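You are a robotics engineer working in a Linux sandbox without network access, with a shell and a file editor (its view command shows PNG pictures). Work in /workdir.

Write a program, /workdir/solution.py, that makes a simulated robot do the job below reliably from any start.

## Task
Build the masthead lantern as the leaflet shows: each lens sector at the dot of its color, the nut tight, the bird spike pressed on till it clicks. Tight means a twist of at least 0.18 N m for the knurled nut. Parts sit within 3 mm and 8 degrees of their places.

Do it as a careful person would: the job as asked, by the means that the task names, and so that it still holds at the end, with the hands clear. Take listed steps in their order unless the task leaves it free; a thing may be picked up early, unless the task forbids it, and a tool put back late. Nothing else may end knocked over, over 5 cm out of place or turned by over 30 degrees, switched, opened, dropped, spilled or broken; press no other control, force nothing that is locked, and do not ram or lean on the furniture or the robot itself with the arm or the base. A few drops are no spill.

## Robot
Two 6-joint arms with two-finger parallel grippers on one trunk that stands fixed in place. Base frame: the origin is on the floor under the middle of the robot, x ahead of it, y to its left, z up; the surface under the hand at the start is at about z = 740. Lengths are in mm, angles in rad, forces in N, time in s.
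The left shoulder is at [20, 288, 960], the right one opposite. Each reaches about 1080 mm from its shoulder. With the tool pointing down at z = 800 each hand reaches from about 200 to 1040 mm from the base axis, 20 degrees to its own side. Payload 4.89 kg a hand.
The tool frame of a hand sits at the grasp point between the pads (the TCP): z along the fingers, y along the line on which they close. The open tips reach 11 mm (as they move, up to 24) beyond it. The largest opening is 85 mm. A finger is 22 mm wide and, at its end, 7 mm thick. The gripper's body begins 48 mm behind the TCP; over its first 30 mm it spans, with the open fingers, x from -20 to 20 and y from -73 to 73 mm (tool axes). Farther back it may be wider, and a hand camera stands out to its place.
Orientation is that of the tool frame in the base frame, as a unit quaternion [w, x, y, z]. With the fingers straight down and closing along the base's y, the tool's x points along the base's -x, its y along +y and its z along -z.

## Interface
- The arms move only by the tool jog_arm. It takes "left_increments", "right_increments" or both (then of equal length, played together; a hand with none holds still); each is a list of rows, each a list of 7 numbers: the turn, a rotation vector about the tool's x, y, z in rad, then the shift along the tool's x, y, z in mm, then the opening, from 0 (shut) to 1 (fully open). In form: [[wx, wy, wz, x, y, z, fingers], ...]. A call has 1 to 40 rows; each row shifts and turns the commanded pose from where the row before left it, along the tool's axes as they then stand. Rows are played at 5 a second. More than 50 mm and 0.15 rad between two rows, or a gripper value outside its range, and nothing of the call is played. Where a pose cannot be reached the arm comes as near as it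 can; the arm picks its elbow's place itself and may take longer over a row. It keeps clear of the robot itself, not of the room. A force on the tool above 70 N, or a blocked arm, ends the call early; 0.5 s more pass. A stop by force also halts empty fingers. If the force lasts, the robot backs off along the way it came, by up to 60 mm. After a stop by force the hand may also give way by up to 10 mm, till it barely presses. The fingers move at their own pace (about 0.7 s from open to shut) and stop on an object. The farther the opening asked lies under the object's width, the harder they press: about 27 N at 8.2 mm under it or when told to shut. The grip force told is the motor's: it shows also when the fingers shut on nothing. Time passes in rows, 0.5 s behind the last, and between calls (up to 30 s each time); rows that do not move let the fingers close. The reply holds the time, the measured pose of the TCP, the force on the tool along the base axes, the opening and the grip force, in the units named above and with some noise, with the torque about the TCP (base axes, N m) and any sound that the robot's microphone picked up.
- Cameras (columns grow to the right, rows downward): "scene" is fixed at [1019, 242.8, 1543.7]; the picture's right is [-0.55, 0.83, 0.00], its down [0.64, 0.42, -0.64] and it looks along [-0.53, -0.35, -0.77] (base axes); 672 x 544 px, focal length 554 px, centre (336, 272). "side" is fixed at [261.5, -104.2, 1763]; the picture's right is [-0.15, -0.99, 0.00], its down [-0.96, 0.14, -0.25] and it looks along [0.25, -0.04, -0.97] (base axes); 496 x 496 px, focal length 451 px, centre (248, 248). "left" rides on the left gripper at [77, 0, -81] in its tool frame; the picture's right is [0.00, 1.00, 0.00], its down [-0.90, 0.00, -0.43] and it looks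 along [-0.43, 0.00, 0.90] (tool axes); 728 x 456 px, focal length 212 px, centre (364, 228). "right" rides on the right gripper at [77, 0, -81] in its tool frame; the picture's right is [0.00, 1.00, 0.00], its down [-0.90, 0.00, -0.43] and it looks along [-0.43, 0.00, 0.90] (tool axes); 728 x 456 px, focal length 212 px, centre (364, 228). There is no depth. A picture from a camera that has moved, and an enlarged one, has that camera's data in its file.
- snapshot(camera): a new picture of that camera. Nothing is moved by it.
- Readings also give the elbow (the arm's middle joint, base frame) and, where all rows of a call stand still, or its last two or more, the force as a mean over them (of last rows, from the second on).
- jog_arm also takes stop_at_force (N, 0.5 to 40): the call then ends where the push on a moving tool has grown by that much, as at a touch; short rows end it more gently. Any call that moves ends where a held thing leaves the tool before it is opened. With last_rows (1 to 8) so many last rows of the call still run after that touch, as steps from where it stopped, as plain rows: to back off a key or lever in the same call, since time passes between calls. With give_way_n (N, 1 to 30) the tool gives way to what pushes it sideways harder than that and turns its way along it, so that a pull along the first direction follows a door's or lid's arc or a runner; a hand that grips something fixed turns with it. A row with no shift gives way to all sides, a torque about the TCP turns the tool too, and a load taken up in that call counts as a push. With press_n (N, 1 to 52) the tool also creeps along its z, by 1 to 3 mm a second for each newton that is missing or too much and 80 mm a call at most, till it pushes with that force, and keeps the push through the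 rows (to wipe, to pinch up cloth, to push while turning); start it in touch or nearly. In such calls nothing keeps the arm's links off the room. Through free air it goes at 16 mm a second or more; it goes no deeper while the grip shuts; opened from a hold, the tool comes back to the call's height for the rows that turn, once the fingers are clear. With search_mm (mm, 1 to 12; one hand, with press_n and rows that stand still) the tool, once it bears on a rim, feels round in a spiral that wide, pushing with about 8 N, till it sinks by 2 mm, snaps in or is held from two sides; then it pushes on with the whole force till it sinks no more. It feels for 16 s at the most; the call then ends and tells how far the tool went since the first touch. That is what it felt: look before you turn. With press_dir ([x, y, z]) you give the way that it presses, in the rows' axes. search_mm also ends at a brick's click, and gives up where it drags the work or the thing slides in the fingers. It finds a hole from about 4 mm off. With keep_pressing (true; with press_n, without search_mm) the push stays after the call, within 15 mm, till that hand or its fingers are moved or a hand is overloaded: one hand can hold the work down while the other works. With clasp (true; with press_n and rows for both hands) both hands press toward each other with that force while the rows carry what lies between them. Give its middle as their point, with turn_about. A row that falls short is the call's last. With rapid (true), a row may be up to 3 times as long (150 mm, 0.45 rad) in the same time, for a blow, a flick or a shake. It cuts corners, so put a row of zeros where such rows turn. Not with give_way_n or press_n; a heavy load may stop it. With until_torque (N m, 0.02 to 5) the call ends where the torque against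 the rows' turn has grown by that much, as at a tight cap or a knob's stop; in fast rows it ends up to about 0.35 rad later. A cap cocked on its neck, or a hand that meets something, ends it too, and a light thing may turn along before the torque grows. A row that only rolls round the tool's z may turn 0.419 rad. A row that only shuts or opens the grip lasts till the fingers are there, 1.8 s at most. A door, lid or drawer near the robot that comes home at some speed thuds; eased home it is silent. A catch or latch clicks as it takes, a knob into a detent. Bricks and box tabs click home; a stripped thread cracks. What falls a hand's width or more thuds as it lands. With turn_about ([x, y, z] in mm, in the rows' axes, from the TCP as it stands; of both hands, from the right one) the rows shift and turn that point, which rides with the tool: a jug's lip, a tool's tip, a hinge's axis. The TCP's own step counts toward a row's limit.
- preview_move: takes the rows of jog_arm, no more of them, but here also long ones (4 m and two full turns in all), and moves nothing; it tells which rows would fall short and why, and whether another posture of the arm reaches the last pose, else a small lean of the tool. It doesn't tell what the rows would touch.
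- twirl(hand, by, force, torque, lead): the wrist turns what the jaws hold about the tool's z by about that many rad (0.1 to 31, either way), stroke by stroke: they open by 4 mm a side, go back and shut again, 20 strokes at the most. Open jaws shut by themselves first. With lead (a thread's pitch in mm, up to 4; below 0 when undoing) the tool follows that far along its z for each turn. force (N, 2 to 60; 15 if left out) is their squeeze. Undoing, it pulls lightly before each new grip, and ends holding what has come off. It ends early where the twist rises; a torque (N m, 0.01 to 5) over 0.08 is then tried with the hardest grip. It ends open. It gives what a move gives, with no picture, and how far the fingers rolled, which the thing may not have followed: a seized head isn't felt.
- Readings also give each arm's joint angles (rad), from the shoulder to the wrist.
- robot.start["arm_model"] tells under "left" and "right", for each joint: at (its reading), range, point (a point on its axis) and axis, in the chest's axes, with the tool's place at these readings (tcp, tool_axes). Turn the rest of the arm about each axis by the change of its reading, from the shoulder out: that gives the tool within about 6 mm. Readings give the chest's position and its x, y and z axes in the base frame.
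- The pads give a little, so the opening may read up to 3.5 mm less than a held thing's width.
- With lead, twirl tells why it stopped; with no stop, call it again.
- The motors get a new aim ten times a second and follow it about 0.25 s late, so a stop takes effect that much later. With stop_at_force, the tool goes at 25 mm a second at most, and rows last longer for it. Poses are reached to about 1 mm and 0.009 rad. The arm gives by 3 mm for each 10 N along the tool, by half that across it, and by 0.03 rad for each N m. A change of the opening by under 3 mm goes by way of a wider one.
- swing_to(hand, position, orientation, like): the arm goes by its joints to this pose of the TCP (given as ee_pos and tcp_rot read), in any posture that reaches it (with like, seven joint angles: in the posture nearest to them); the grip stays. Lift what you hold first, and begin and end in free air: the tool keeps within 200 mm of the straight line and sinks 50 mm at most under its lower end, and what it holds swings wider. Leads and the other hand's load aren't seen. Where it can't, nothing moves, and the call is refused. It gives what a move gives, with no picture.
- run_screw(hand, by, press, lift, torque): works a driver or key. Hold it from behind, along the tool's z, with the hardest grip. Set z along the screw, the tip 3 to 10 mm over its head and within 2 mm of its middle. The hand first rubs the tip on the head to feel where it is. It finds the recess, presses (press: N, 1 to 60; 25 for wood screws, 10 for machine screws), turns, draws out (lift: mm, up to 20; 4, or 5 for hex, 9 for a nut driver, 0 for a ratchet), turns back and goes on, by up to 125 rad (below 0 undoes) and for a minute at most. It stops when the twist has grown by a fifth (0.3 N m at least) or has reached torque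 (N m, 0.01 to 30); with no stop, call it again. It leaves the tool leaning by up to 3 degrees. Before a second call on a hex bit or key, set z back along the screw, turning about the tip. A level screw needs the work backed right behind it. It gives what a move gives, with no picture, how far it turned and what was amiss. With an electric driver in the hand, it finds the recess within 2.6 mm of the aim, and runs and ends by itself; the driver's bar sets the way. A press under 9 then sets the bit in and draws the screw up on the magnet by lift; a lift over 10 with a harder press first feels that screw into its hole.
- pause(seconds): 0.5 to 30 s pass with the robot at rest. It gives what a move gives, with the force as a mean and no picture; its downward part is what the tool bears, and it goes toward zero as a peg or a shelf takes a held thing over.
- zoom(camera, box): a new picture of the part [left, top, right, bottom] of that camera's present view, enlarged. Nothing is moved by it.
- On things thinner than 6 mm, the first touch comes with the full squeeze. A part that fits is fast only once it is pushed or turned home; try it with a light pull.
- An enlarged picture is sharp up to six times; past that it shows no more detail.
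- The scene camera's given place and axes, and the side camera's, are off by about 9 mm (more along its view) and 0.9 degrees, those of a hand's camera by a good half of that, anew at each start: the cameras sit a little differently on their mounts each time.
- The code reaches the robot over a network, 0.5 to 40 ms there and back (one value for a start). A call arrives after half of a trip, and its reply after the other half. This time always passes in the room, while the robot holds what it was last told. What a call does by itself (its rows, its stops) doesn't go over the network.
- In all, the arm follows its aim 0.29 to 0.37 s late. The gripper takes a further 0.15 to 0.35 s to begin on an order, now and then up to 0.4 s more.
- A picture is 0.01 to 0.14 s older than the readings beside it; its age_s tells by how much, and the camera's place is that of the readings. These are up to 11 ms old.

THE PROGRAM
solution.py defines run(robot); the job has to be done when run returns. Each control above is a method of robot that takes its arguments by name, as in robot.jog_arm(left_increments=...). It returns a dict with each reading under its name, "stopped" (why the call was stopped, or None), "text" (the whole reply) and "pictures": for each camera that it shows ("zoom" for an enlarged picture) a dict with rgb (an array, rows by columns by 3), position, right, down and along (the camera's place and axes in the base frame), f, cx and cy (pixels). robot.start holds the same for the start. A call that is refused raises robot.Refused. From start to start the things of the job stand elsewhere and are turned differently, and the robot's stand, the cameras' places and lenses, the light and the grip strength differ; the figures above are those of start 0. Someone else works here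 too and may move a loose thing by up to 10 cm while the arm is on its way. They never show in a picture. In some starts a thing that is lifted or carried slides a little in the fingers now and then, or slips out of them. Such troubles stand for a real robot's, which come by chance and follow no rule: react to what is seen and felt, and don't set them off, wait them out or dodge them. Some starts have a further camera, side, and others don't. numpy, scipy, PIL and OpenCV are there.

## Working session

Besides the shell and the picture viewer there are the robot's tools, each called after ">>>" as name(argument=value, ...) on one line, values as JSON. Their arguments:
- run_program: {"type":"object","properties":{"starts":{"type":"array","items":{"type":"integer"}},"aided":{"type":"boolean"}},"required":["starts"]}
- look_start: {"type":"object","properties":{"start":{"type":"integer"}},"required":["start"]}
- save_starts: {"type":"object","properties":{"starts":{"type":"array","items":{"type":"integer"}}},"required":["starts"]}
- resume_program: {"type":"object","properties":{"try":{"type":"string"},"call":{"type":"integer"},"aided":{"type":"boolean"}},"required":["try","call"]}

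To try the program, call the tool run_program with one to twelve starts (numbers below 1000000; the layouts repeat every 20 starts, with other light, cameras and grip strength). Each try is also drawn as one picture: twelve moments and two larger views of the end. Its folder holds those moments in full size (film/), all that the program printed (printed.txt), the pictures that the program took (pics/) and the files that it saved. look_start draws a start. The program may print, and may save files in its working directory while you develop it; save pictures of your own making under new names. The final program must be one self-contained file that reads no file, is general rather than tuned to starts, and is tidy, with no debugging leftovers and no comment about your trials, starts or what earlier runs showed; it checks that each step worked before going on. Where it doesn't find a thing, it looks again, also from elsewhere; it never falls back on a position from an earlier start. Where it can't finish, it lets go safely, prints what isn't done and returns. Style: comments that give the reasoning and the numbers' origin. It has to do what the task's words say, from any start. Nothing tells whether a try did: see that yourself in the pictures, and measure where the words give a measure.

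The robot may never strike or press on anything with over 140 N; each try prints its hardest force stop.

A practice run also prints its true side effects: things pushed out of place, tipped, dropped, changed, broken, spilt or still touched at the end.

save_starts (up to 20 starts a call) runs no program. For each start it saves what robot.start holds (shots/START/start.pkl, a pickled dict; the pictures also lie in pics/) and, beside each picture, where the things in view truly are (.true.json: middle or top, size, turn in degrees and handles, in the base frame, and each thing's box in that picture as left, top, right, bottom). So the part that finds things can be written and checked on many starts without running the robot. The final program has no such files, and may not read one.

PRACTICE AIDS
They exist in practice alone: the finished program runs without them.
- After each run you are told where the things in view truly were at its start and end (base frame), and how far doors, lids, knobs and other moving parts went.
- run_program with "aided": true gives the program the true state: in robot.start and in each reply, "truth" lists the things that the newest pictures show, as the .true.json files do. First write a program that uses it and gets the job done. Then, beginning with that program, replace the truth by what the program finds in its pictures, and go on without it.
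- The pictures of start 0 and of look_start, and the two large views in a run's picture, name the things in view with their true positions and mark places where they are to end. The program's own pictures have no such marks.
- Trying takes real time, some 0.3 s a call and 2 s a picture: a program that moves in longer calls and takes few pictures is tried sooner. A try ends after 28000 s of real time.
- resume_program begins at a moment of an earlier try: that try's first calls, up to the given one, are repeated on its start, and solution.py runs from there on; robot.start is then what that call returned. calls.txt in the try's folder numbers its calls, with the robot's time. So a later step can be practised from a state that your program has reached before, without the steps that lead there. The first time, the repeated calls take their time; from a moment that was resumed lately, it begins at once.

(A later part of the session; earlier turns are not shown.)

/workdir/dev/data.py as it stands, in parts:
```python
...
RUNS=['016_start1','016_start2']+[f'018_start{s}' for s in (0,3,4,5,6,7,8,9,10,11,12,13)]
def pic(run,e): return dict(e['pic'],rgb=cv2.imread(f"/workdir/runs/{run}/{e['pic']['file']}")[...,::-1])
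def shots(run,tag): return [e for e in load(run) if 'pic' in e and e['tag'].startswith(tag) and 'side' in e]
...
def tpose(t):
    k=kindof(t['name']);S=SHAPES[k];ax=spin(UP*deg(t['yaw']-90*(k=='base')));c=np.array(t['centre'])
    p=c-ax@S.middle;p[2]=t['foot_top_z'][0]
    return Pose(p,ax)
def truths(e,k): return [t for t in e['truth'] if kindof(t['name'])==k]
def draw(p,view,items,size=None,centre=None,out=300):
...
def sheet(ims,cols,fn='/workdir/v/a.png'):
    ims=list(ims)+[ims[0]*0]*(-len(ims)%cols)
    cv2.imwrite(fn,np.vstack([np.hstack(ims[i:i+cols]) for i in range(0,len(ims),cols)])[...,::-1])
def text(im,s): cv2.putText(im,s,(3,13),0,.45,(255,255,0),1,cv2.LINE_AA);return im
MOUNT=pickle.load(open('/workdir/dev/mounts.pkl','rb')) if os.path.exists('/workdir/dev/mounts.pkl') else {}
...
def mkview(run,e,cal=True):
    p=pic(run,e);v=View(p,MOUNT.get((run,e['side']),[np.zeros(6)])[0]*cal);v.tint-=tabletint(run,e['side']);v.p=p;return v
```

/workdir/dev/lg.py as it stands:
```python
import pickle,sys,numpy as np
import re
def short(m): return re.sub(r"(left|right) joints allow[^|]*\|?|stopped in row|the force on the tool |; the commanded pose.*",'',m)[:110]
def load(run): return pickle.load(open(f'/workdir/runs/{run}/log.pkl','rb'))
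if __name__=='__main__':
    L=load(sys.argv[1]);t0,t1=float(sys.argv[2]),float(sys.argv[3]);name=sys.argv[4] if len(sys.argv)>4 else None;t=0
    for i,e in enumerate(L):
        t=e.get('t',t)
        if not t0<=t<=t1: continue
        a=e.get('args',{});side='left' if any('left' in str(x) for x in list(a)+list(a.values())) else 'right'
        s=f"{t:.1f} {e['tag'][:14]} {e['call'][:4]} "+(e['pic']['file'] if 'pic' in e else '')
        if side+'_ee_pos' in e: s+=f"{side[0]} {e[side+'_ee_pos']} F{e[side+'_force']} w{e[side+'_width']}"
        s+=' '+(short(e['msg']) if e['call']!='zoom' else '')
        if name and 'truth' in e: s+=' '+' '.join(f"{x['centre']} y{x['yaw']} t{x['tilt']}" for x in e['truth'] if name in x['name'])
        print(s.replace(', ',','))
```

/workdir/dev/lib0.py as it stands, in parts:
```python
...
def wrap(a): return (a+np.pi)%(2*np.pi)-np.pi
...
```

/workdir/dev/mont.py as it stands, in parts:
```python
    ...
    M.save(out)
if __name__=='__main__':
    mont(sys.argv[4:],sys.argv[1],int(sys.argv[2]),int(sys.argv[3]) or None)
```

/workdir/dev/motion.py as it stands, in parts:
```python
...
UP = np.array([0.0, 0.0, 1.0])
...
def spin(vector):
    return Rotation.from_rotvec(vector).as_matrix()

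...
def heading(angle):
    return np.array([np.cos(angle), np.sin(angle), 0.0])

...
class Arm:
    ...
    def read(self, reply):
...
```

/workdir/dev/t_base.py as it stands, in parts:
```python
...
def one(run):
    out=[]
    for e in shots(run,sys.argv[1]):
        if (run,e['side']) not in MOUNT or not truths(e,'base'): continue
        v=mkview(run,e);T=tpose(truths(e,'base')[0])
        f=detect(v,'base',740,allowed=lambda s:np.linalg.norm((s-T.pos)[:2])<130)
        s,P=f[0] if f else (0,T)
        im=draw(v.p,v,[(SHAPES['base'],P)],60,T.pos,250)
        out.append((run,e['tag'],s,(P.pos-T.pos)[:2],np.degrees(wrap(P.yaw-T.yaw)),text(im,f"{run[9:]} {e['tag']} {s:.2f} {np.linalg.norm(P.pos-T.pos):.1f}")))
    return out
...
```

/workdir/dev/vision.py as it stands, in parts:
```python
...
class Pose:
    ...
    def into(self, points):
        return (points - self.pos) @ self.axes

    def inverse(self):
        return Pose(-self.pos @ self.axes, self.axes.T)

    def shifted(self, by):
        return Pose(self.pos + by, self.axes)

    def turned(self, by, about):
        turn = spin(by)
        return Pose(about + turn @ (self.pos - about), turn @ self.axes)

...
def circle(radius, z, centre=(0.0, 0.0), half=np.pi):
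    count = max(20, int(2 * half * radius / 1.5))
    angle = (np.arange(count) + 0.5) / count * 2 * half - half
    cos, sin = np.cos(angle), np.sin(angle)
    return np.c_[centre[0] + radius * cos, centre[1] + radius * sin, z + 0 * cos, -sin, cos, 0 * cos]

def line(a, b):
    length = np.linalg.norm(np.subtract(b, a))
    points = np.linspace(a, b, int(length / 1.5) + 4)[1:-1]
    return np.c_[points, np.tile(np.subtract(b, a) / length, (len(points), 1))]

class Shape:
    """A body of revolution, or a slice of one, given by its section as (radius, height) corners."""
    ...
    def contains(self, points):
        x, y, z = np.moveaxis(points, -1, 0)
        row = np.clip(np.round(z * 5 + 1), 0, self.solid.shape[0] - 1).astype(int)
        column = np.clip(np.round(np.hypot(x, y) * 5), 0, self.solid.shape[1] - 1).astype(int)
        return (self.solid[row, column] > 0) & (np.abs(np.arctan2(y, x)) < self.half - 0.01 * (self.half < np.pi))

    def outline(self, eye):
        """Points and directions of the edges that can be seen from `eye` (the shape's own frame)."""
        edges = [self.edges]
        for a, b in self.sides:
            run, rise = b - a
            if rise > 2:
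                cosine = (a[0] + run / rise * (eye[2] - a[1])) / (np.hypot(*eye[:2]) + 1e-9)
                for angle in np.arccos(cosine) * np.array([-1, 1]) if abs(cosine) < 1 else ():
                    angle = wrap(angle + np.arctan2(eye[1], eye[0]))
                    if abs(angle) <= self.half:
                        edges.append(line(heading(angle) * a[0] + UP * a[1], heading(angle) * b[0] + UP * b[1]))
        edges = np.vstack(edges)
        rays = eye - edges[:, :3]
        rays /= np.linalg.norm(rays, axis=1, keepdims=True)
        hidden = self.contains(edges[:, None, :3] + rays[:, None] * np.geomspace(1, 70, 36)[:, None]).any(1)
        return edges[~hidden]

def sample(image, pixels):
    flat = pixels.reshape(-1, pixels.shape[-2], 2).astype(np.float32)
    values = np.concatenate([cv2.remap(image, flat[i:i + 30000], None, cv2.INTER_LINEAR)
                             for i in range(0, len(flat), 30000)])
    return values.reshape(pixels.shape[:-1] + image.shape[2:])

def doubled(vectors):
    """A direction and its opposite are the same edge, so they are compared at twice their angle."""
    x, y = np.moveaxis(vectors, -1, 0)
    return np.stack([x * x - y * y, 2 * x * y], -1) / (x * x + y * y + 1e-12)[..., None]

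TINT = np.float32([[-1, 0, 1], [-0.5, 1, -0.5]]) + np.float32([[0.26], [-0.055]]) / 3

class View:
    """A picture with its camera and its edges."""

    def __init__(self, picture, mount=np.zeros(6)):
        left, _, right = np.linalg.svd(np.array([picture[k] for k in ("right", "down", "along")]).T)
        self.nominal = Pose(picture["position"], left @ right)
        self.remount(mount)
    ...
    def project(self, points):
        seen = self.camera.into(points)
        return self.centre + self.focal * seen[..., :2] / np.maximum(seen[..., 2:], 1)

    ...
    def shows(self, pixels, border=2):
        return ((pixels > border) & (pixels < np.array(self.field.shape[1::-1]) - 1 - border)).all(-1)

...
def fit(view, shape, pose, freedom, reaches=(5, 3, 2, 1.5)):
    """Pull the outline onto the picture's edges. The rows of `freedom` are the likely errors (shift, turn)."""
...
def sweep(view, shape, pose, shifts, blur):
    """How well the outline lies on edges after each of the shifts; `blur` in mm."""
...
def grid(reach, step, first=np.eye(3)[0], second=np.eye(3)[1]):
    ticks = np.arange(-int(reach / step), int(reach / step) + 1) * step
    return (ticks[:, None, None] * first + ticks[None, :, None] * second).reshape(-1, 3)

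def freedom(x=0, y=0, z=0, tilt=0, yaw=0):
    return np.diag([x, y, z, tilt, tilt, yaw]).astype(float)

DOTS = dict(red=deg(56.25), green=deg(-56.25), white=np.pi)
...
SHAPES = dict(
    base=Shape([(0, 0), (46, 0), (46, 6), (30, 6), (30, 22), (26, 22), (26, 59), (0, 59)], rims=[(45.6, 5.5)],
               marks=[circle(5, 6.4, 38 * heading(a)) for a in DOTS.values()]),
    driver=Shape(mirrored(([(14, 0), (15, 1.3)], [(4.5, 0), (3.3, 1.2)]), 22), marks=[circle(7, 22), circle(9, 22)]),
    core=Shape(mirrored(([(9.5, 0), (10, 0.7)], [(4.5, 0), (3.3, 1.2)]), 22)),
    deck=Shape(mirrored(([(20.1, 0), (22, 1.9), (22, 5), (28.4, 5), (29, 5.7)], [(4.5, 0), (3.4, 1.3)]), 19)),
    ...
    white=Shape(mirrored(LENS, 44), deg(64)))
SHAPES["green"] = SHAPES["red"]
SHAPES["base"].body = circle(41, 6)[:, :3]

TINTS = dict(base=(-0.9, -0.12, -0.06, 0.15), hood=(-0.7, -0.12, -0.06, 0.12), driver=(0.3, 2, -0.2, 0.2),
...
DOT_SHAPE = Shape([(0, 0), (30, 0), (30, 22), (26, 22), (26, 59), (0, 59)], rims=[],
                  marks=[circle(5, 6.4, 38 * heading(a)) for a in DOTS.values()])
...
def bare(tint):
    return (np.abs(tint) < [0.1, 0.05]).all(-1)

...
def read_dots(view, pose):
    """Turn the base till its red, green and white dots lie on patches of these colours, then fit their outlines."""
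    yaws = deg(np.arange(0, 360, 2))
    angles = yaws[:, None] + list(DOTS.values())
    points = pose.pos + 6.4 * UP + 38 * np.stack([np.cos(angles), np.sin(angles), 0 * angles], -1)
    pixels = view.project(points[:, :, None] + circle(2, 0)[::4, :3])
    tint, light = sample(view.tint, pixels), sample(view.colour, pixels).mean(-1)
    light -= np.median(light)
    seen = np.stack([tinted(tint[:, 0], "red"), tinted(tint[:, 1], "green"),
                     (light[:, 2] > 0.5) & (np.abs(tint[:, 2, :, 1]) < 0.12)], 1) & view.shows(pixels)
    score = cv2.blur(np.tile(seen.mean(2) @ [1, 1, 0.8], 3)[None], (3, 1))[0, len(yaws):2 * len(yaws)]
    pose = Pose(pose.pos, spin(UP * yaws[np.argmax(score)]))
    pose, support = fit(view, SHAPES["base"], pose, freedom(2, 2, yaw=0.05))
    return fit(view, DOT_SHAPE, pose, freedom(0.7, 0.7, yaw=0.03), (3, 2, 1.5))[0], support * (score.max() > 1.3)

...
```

View /workdir/v/a.png

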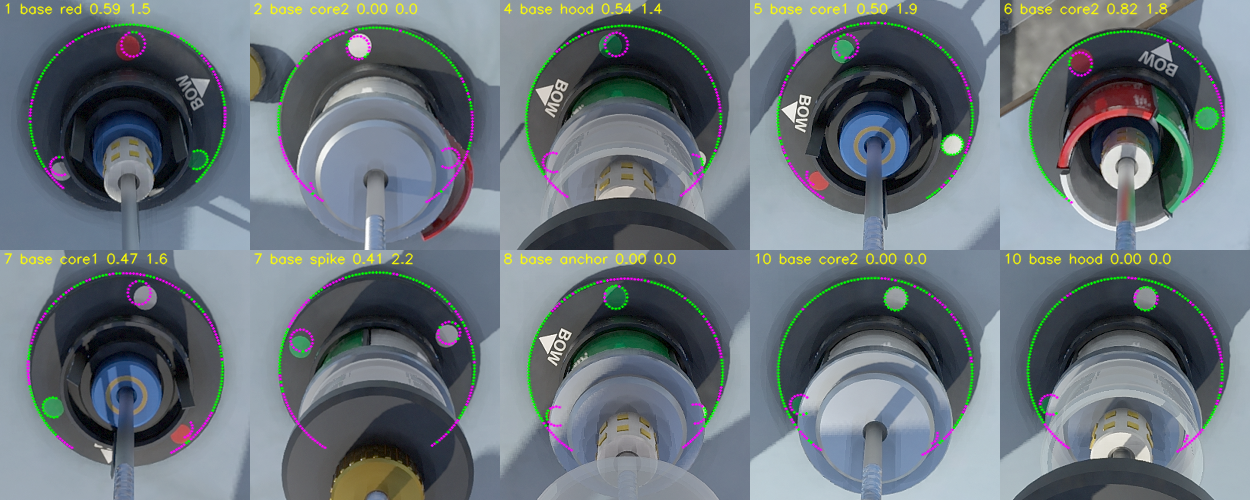

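```bash
cd /workdir/dev; python - <<'E'
s=open('vision.py').read()
s=s.replace('''        edges = np.vstack(edges)
        rays = eye - edges[:, :3]
        rays /= np.linalg.norm(rays, axis=1, keepdims=True)
        hidden = self.contains(edges[:, None, :3] + rays[:, None] * np.geomspace(1, 70, 36)[:, None]).any(1)
        return edges[~hidden]
''','''        edges = np.vstack(edges)
        return edges[~self.contains(sight_lines(edges, eye, np.geomspace(1, 70, 36))).any(1)]

def sight_lines(edges, eye, lengths):
    rays = eye - edges[:, :3]
    return edges[:, None, :3] + (rays / np.linalg.norm(rays, axis=1, keepdims=True))[:, None] * lengths[:, None]

class Stack:
    """Several (shape, pose) that move as one and hide each other."""
    middle = np.zeros(3)

    def __init__(self, pieces):
        self.pieces = pieces

    def outline(self, eye):
        parts = []
        for shape, pose in self.pieces:
            edges = shape.outline(pose.into(eye))
            edges = np.c_[pose.out(edges[:, :3]), edges[:, 3:] @ pose.axes.T]
            for other, place in self.pieces:
                if other is not shape or place is not pose:
                    edges = edges[~other.contains(place.into(sight_lines(edges, eye, np.arange(1, 120, 2.5)))).any(1)]
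            parts.append(edges)
        return np.vstack(parts)
''')
s=s.replace("pixels = view.project(points[:, :, None] + circle(2, 0)[::4, :3])","pixels = view.project(points[:, :, None] + circle(4, 0)[::2, :3])")
s=s.replace("cv2.blur(np.tile(seen.mean(2) @ [1, 1, 0.8], 3)[None], (3, 1))","cv2.blur(np.tile(seen.mean(2) @ [1, 1, 0.8], 3)[None], (5, 1))")
s=s.replace('''SHAPES["green"] = SHAPES["red"]
''','''SHAPES["green"] = SHAPES["red"]
ROD = Shape([(0, 0), (3, 0), (3, 124), (0, 124)])
''')
open('vision.py','w').write(s)
E
cat > t_stack.py <<'E'
from data import *
from multiprocessing import Pool
cv2.setNumThreads(1)
ORDER=[('driver',10),('core1',32),('red',16),('green',16),('white',16),('deck',55),('core2',74),('anchor',69),('hood',97),('nut',111),('spike',125)]
def stack(n,rod=True):
    return Stack([(SHAPES['base'],Pose([0,0,0]))]+[(ROD,Pose([0,0,10]))]*rod+[(SHAPES[k.rstrip('12')],Pose([0,0,z],spin(UP*DOTS.get(k,0)))) for k,z in ORDER[:n]])
def one(run):
    out=[];rng=np.random.default_rng(0)
    for e in shots(run,'base'):
        if (run,e['side']) not in MOUNT or not truths(e,'base'): continue
        v=mkview(run,e);T=tpose(truths(e,'base')[0]);n=[k for k,_ in ORDER].index(e['tag'].split()[1])
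        P0=T.turned(UP*rng.normal()*.02,T.pos).shifted(rng.normal(size=3)*[1.5,1.5,0])
        S=stack(n);g=grid(5,.7);P0=P0.shifted(g[np.argmax(sweep(v,S,P0,g,.5))])
        P,s=fit(v,S,P0,freedom(2,2,yaw=.05))
        P1,_=fit(v,SHAPES['base'],P,freedom(2,2,yaw=.05))
        P2,_=fit(v,DOT_SHAPE,P,freedom(.7,.7,yaw=.03),(3,2,1.5))
        c=(v.camera.pos-T.pos)*[1,1,0];c/=np.linalg.norm(c);M=np.array([c,np.cross(UP,c)])
        im=draw(v.p,v,[(S,P)],70,T.pos+UP*25,300)
        out.append((run,e['tag'],s,[M@(Q.pos-T.pos) for Q in(P,P1,P2)],np.degrees(wrap(P.yaw-T.yaw)),text(im,f"{run[9:]} {e['tag']} {s:.2f} {np.linalg.norm(P.pos-T.pos):.1f}")))
    return out
if __name__=='__main__':
  with Pool(2) as p: R=sum(p.map(one,RUNS),[])
  for k,_ in ORDER:
    r=[x for x in R if x[1]=='base '+k];E=np.array([x[3] for x in r])
    print(k,len(r),'sup',np.percentile([x[2] for x in r],[0,50]),*[f'| {E[:,i].mean(0)} {E[:,i].std(0)}' for i in range(3)],'yaw %.2f'%np.std([x[4] for x in r]))
  for run in RUNS:
    E=np.array([x[3][0] for x in R if x[0]==run]);print(run[9:],E.mean(0),E.std(0),end='; ')
  bad=sorted(R,key=lambda r:-np.linalg.norm(r[3][0]));sheet([r[5] for r in bad[:8]],4)
E
python t_stack.py
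```

```text
driver 14 sup [0.7  0.76] | [ 0.33 -0.04] [0.34 0.51] | [ 0.33 -0.07] [0.35 0.53] | [ 0.17 -0.05] [0.38 0.51] yaw 0.60
core1 13 sup [0.72 0.8 ] | [ 0.34 -0.12] [0.44 0.54] | [ 0.35 -0.14] [0.45 0.56] | [ 0.2  -0.12] [0.48 0.53] yaw 0.59
red 13 sup [0.56 0.68] | [ 0.32 -0.14] [0.7  0.61] | [ 0.26 -0.12] [0.65 0.66] | [ 0.2  -0.15] [0.52 0.65] yaw 0.71
green 14 sup [0.48 0.64] | [0.36 0.11] [0.68 0.32] | [0.33 0.18] [0.63 0.32] | [0.12 0.17] [0.57 0.31] yaw 0.40
white 13 sup [0.02 0.64] | [ 0.58 -0.28] [1.3  1.49] | [ 0.48 -0.27] [1.28 1.5 ] | [ 0.32 -0.29] [1.38 1.49] yaw 0.68
deck 14 sup [0.39 0.53] | [ 0.33 -0.01] [0.63 0.44] | [0.37 0.01] [0.62 0.44] | [0.3 0. ] [0.46 0.4 ] yaw 0.74
core2 14 sup [0.36 0.73] | [ 0.22 -0.09] [0.54 0.44] | [ 0.44 -0.06] [0.53 0.41] | [ 0.25 -0.09] [0.52 0.4 ] yaw 0.76
anchor 12 sup [0.32 0.67] | [0.12 0.  ] [0.42 0.45] | [0.29 0.01] [0.34 0.44] | [0.11 0.01] [0.38 0.39] yaw 0.65
hood 14 sup [0.25 0.42] | [0.04 0.02] [0.57 0.54] | [0.22 0.06] [0.49 0.52] | [0.06 0.03] [0.52 0.48] yaw 0.75
nut 13 sup [0.39 0.63] | [-0.09  0.17] [0.5  0.52] | [0.01 0.14] [0.58 0.48] | [-0.01  0.13] [0.41 0.42] yaw 0.69
spike 6 sup [0.34 0.57] | [-0.12  0.38] [1.08 0.58] | [0.03 0.3 ] [1.1  0.43] | [-0.13  0.39] [1.13 0.54] yaw 0.53
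1 [ 0.24 -0.12] [0.93 0.5 ]; 2 [0.82 0.48] [0.42 0.39]; 0 [ 0.41 -0.17] [0.65 0.54]; 3 [0.38 0.41] [0.46 0.17]; 4 [0.42 0.68] [0.32 0.37]; 5 [0.15 0.41] [0.6 0.4]; 6 [-0.46 -0.16] [0.48 0.43]; 7 [-0.08 -0.27] [0.55 0.35]; 8 [-0.03  0.11] [0.42 0.22]; 9 [ 0.92 -0.52] [0.85 0.56]; 10 [ 0.53 -0.83] [1.05 1.46]; 11 [-0.16 -0.07] [0.24 0.37]; 12 [ 0.12 -0.23] [0.53 0.28]; 13 [0.12 0.07] [0.45 0.22]; 
```

View /workdir/v/a.png

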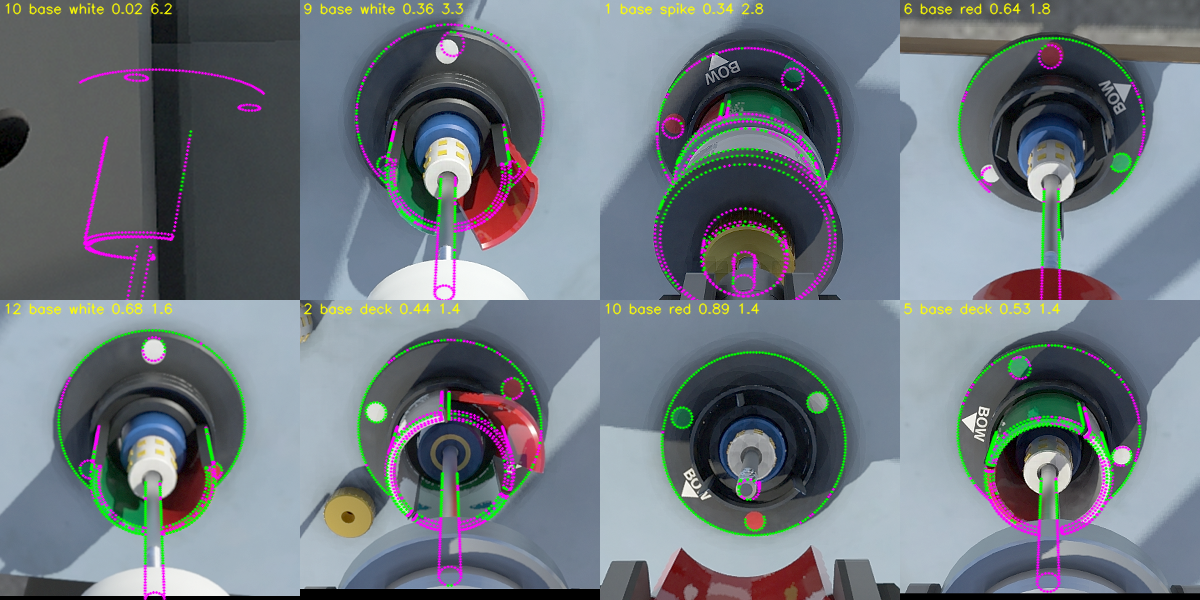

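```bash
cd /workdir/dev; cat > t_seat.py <<'E'
from t_stack import *
def one(run):
    out=[]
    for e in shots(run,'seated'):
        name=e['tag'].split()[1]
        if name not in DOTS or (run,e['side']) not in MOUNT or not truths(e,'base') or not truths(e,name): continue
        v=mkview(run,e);T=tpose(truths(e,'base')[0]);n=[k for k,_ in ORDER].index(name)
        B,s=fit(v,stack(2),T,freedom(2,2,yaw=.05));B,_=fit(v,DOT_SHAPE,B,freedom(.7,.7,yaw=.03),(3,2,1.5))
        S=SHAPES[name];P0=B@Pose([0,0,16],spin(UP*DOTS[name]));t=truths(e,name)[0]
        best=[]
        for lean in deg(np.arange(-15,31,2.5)):
            Q=P0.turned(P0.axes[:,1]*lean,P0.out(np.array([25 if lean>0 else 14,0,0])))
            best.append((sweep(v,S,Q,np.zeros((1,3)),.6)[0],lean,Q))
        _,lean,Q=max(best,key=lambda b:b[0])
        P,s=fit(v,S,Q,freedom(.7,.7,.5,.04,.04))
        top=P0.into(P.out(np.array([24,0,44])))-[24,0,44]
        im=draw(v.p,v,[(S,P)],42,P0.out(S.middle),200)
        out.append(text(im,f"{run[9:]} t{t['tilt']:.0f} z{t['foot_top_z'][0]-740:.0f} s{s:.2f}"));cv2.putText(im,str(top.round(1)),(3,195),0,.45,(255,255,0),1,cv2.LINE_AA)
    return out
with Pool(2) as p: R=sum(p.map(one,RUNS),[])
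sheet(R[:42],7)
E
python t_seat.py
```

```text
(no output)
```

View /workdir/v/a.png

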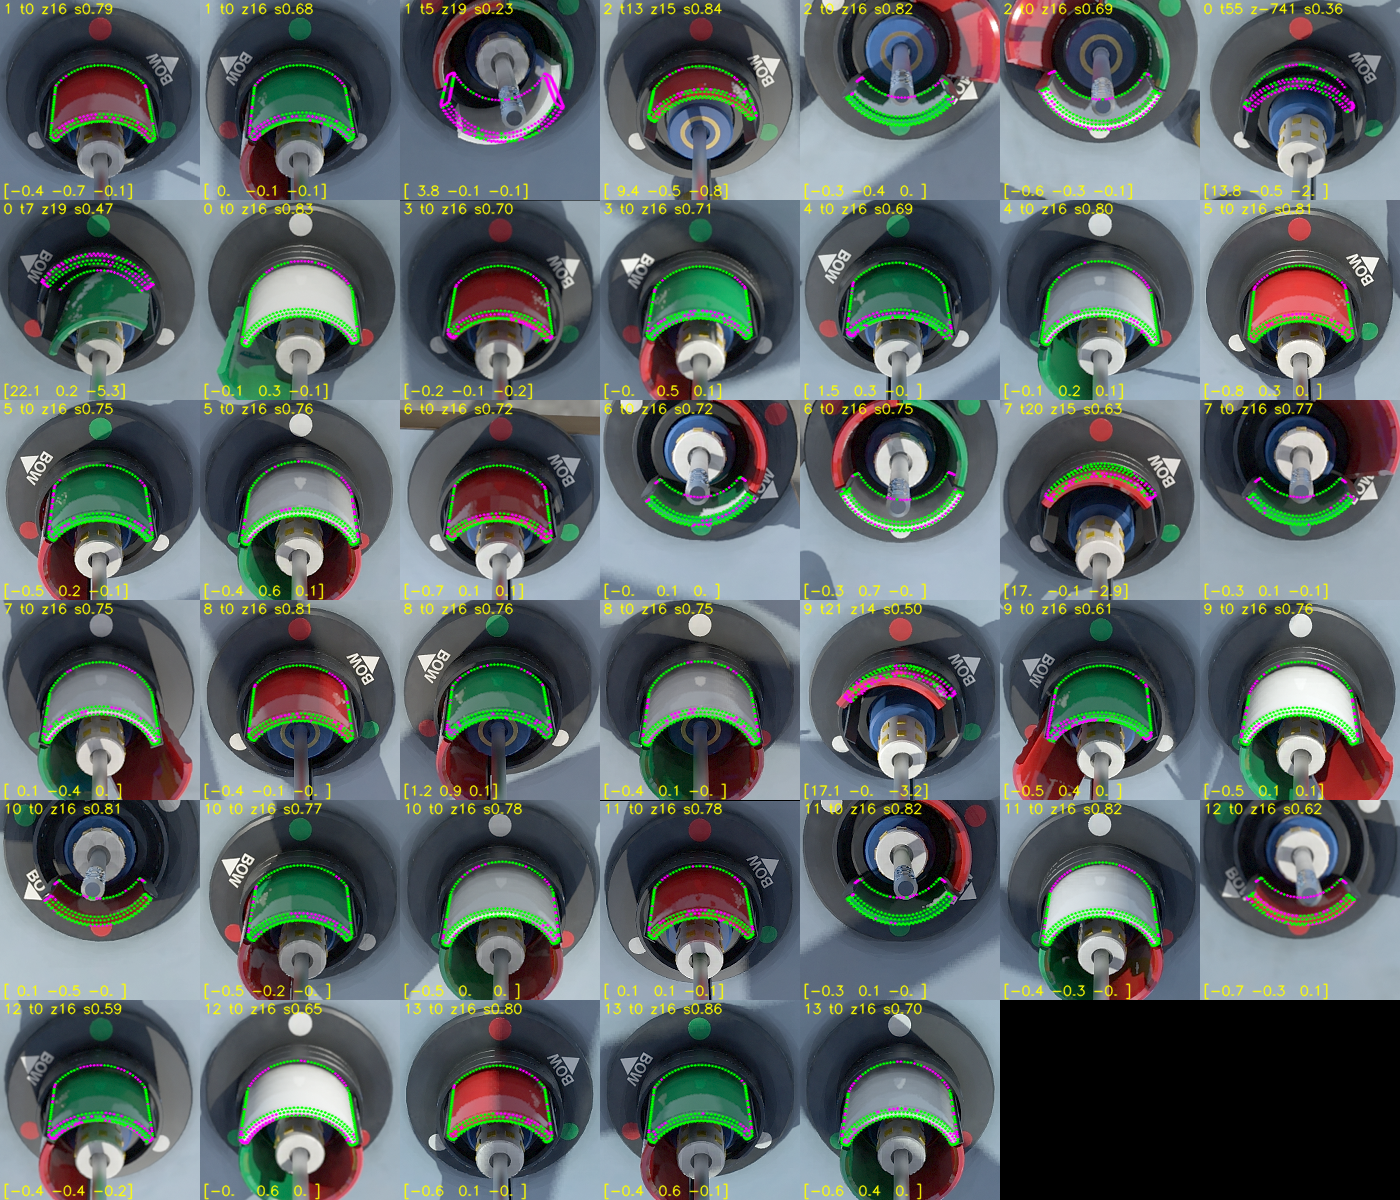

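```bash
cd /workdir/dev; cat > t_held.py <<'E'
from t_stack import *
def one(run):
    out=[];prior={}
    for e in [e for e in load(run) if 'pic' in e and 'side' in e]:
        if len(e['tag'].split())<2 or (run,e['side']) not in MOUNT: continue
        what,name=e['tag'].split()[:2];k=name.rstrip('12')
        if what not in('gripped','held','over'): continue
        ts=truths(e,k)
        if not ts: continue
        t=min(ts,key=lambda t:np.linalg.norm(e['pos']-t['centre']));T=tpose(t);tool=Pose(e['pos'],e['axes']);S=SHAPES[k]
        if np.linalg.norm(e['pos']-t['centre'])>60: continue
        v=mkview(run,e)
        if what=='gripped': P0=T.shifted([.7,-.7,0]);fr=freedom(1.5,1.5,0,0,.08*(k in DOTS))
        elif name not in prior: continue
        else: P0=tool@prior[name];fr=freedom(1,1,.3,.03,.1*(k in DOTS))
        if k in DOTS:
            c=P0.out(S.middle);opts=[P0.turned(UP*a,c) for a in deg(np.arange(-20,21,4))];g=grid(2,1)
            sc=np.array([sweep(v,S,Q,g,.6) for Q in opts]);i,j=np.unravel_index(np.argmax(sc),sc.shape);P0=opts[i].shifted(g[j])
        P,s=fit(v,S,P0,fr,(8,5,3,2))
        if what=='gripped': prior[name]=tool.inverse()@P
        err=e['axes'].T@(P.out(S.middle)-t['centre']);dy=np.degrees(wrap(P.yaw-T.yaw))*(k in DOTS)
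        im=draw(v.p,v,[(S,P)],38,P.out(S.middle),230);text(im,f"{run[9:]} {e['tag']} t{t['tilt']:.0f}/{np.degrees(P.tilt):.1f} s{s:.2f}");cv2.putText(im,f'{err.round(1)} {dy:.1f}',(3,225),0,.45,(255,255,0),1,cv2.LINE_AA)
        out.append((k,what,s,err,dy,np.degrees(P.tilt)-t['tilt'],im))
    return out
with Pool(2) as p: R=sum(p.map(one,RUNS),[])
ims=[]
for k in list(SHAPES)[1:]:
    for what in('gripped','held'):
        r=[x for x in R if x[:2]==(k,what)];E=np.array([x[3] for x in r])
        print(k,what,len(r),np.percentile([x[2] for x in r],[0,50]),E.mean(0),E.std(0),'yaw %.1f tilt %.1f'%(np.abs([x[4] for x in r]).max(),np.abs([x[5] for x in r]).max()))
    ims.append(max(r,key=lambda x:np.linalg.norm(x[3])+abs(x[5])/3)[6])
sheet(ims,5)
E
python t_held.py
```

```text
driver gripped 14 [0.24 0.7 ] [-0.23 -0.28 -0.  ] [0.51 0.38 0.  ] yaw 0.0 tilt 0.0
driver held 14 [0.21 0.82] [-0.14 -0.34  0.32] [0.69 0.61 0.33] yaw 0.0 tilt 1.1
core gripped 27 [0.26 0.7 ] [ 0.1  -0.05  0.  ] [0.37 0.41 0.  ] yaw 0.0 tilt 0.0
core held 27 [0.6  0.69] [ 0.09 -0.05  0.04] [0.49 0.58 0.36] yaw 0.0 tilt 1.6
deck gripped 15 [0.2  0.85] [-0.21 -0.2   0.43] [0.43 0.44 0.25] yaw 0.0 tilt 1.0
deck held 14 [0.33 0.89] [-0.26 -0.3   0.27] [0.41 0.45 0.29] yaw 0.0 tilt 3.3
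anchor gripped 12 [0.29 0.71] [-0.17 -0.19  0.17] [0.42 0.48 0.47] yaw 0.0 tilt 0.0
anchor held 12 [0.34 0.72] [-0.14 -0.12  0.16] [0.4  0.43 0.34] yaw 0.0 tilt 0.6
hood gripped 14 [0.21 0.81] [-0.19 -0.09 -0.  ] [0.42 0.47 0.  ] yaw 0.0 tilt 1.0
hood held 14 [0.29 0.84] [-0.31 -0.17  0.23] [0.59 0.69 0.41] yaw 0.0 tilt 1.5
nut gripped 14 [0.75 0.79] [ 0.03 -0.1   0.5 ] [0.44 0.4  0.  ] yaw 0.0 tilt 0.0
nut held 13 [0.73 0.78] [-0.17  0.   -0.02] [0.55 0.47 0.37] yaw 0.0 tilt 1.5
spike gripped 6 [0.36 0.62] [-0.4  -0.14  0.  ] [0.37 0.37 0.  ] yaw 0.0 tilt 1.0
spike held 6 [0.6  0.68] [-0.2  -0.1   0.36] [0.6  0.37 0.19] yaw 0.0 tilt 0.6
red gripped 13 [0.62 0.69] [0.02 0.01 0.04] [0.49 0.5  0.13] yaw 2.1 tilt 0.0
red held 13 [0.62 0.69] [-0.16 -0.11  0.38] [0.54 0.37 0.36] yaw 1.7 tilt 0.8
white gripped 14 [0.57 0.71] [-0.03 -0.15  0.03] [0.38 0.58 0.1 ] yaw 2.4 tilt 0.0
white held 13 [0.63 0.72] [-0.21 -0.18  0.27] [0.41 0.41 0.31] yaw 2.3 tilt 0.5
green gripped 14 [0.62 0.68] [-0.06 -0.31  0.03] [0.48 0.51 0.13] yaw 2.3 tilt 0.0
green held 14 [0.59 0.71] [-0.04 -0.16  0.21] [0.5  0.47 0.4 ] yaw 1.5 tilt 1.0
```

View /workdir/v/a.png

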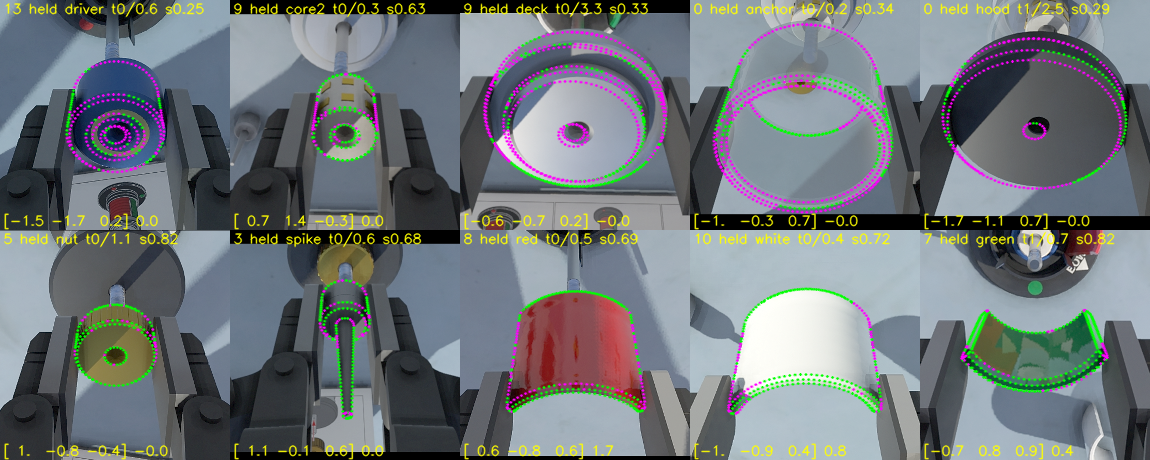

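```bash
cd /workdir/dev; cat > t_leaf.py <<'E'
from data import *
import glob,json
zs=set()
for f in glob.glob('/workdir/shots/*/pics/*scene.true.json')+glob.glob('/workdir/shots/*/*scene.true.json'):
    j=json.load(open(f));j=j if isinstance(j,list) else list(j.values())[-1]
    try: zs|={t['foot_top_z'][0] for t in j}
    except Exception as e: print(str(j)[:300]);break
print(zs, [round(m[1].pos[2]-740,1) for m in MOUNT.values()])
ims=[]
for run in RUNS:
    cells=np.stack(np.meshgrid(np.arange(200,1000,10),np.arange(-700,701,10),[740],indexing='ij'),-1)[:,:,0]
    cov=np.zeros(cells.shape[:2],'u1');seen=cov.copy()
    for e in shots(run,'survey'):
        v=mkview(run,e);px=v.project(cells);sh=v.shows(px)
        cov|=sh&~bare(sample(v.tint,px));seen|=sh
    c=cv2.morphologyEx(cv2.morphologyEx(cov,cv2.MORPH_CLOSE,np.ones((3,3))),cv2.MORPH_OPEN,np.ones((9,13)),borderValue=0)
    im=np.stack([cov*120+c*130,cov*120,seen*100],-1).astype('u1');im=cv2.resize(im,None,fx=2,fy=2,interpolation=0)
    t=[t for e in load(run) for t in e.get('truth',[]) if t['name']=='leaflet'][0];n=heading(deg(t['yaw']+90));s=np.cross(UP,n);a,b=[(t['centre']-96*n+s*k-[200,-700,0])[1::-1]/5 for k in(-210,210)]
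    cv2.line(im,tuple(a.astype(int)),tuple(b.astype(int)),(0,255,0),1);ims.append(im)
e=shots('018_start5','seated red')[0];ims.append(cv2.resize(pic('018_start5',e)['rgb'][150:310,220:502],(282,160)))
sheet(ims,5)
E
python t_leaf.py
```

```text
{740.0} [np.float64(-0.2), np.float64(-0.1), np.float64(0.2), np.float64(0.3), np.float64(0.2), np.float64(0.3), np.float64(0.2), np.float64(0.1), np.float64(0.0), np.float64(0.2), np.float64(0.0), np.float64(0.0), np.float64(0.3), np.float64(0.1), np.float64(-0.1), np.float64(0.0), np.float64(0.0), np.float64(0.1), np.float64(0.0), np.float64(0.2), np.float64(0.2), np.float64(0.2)]
```

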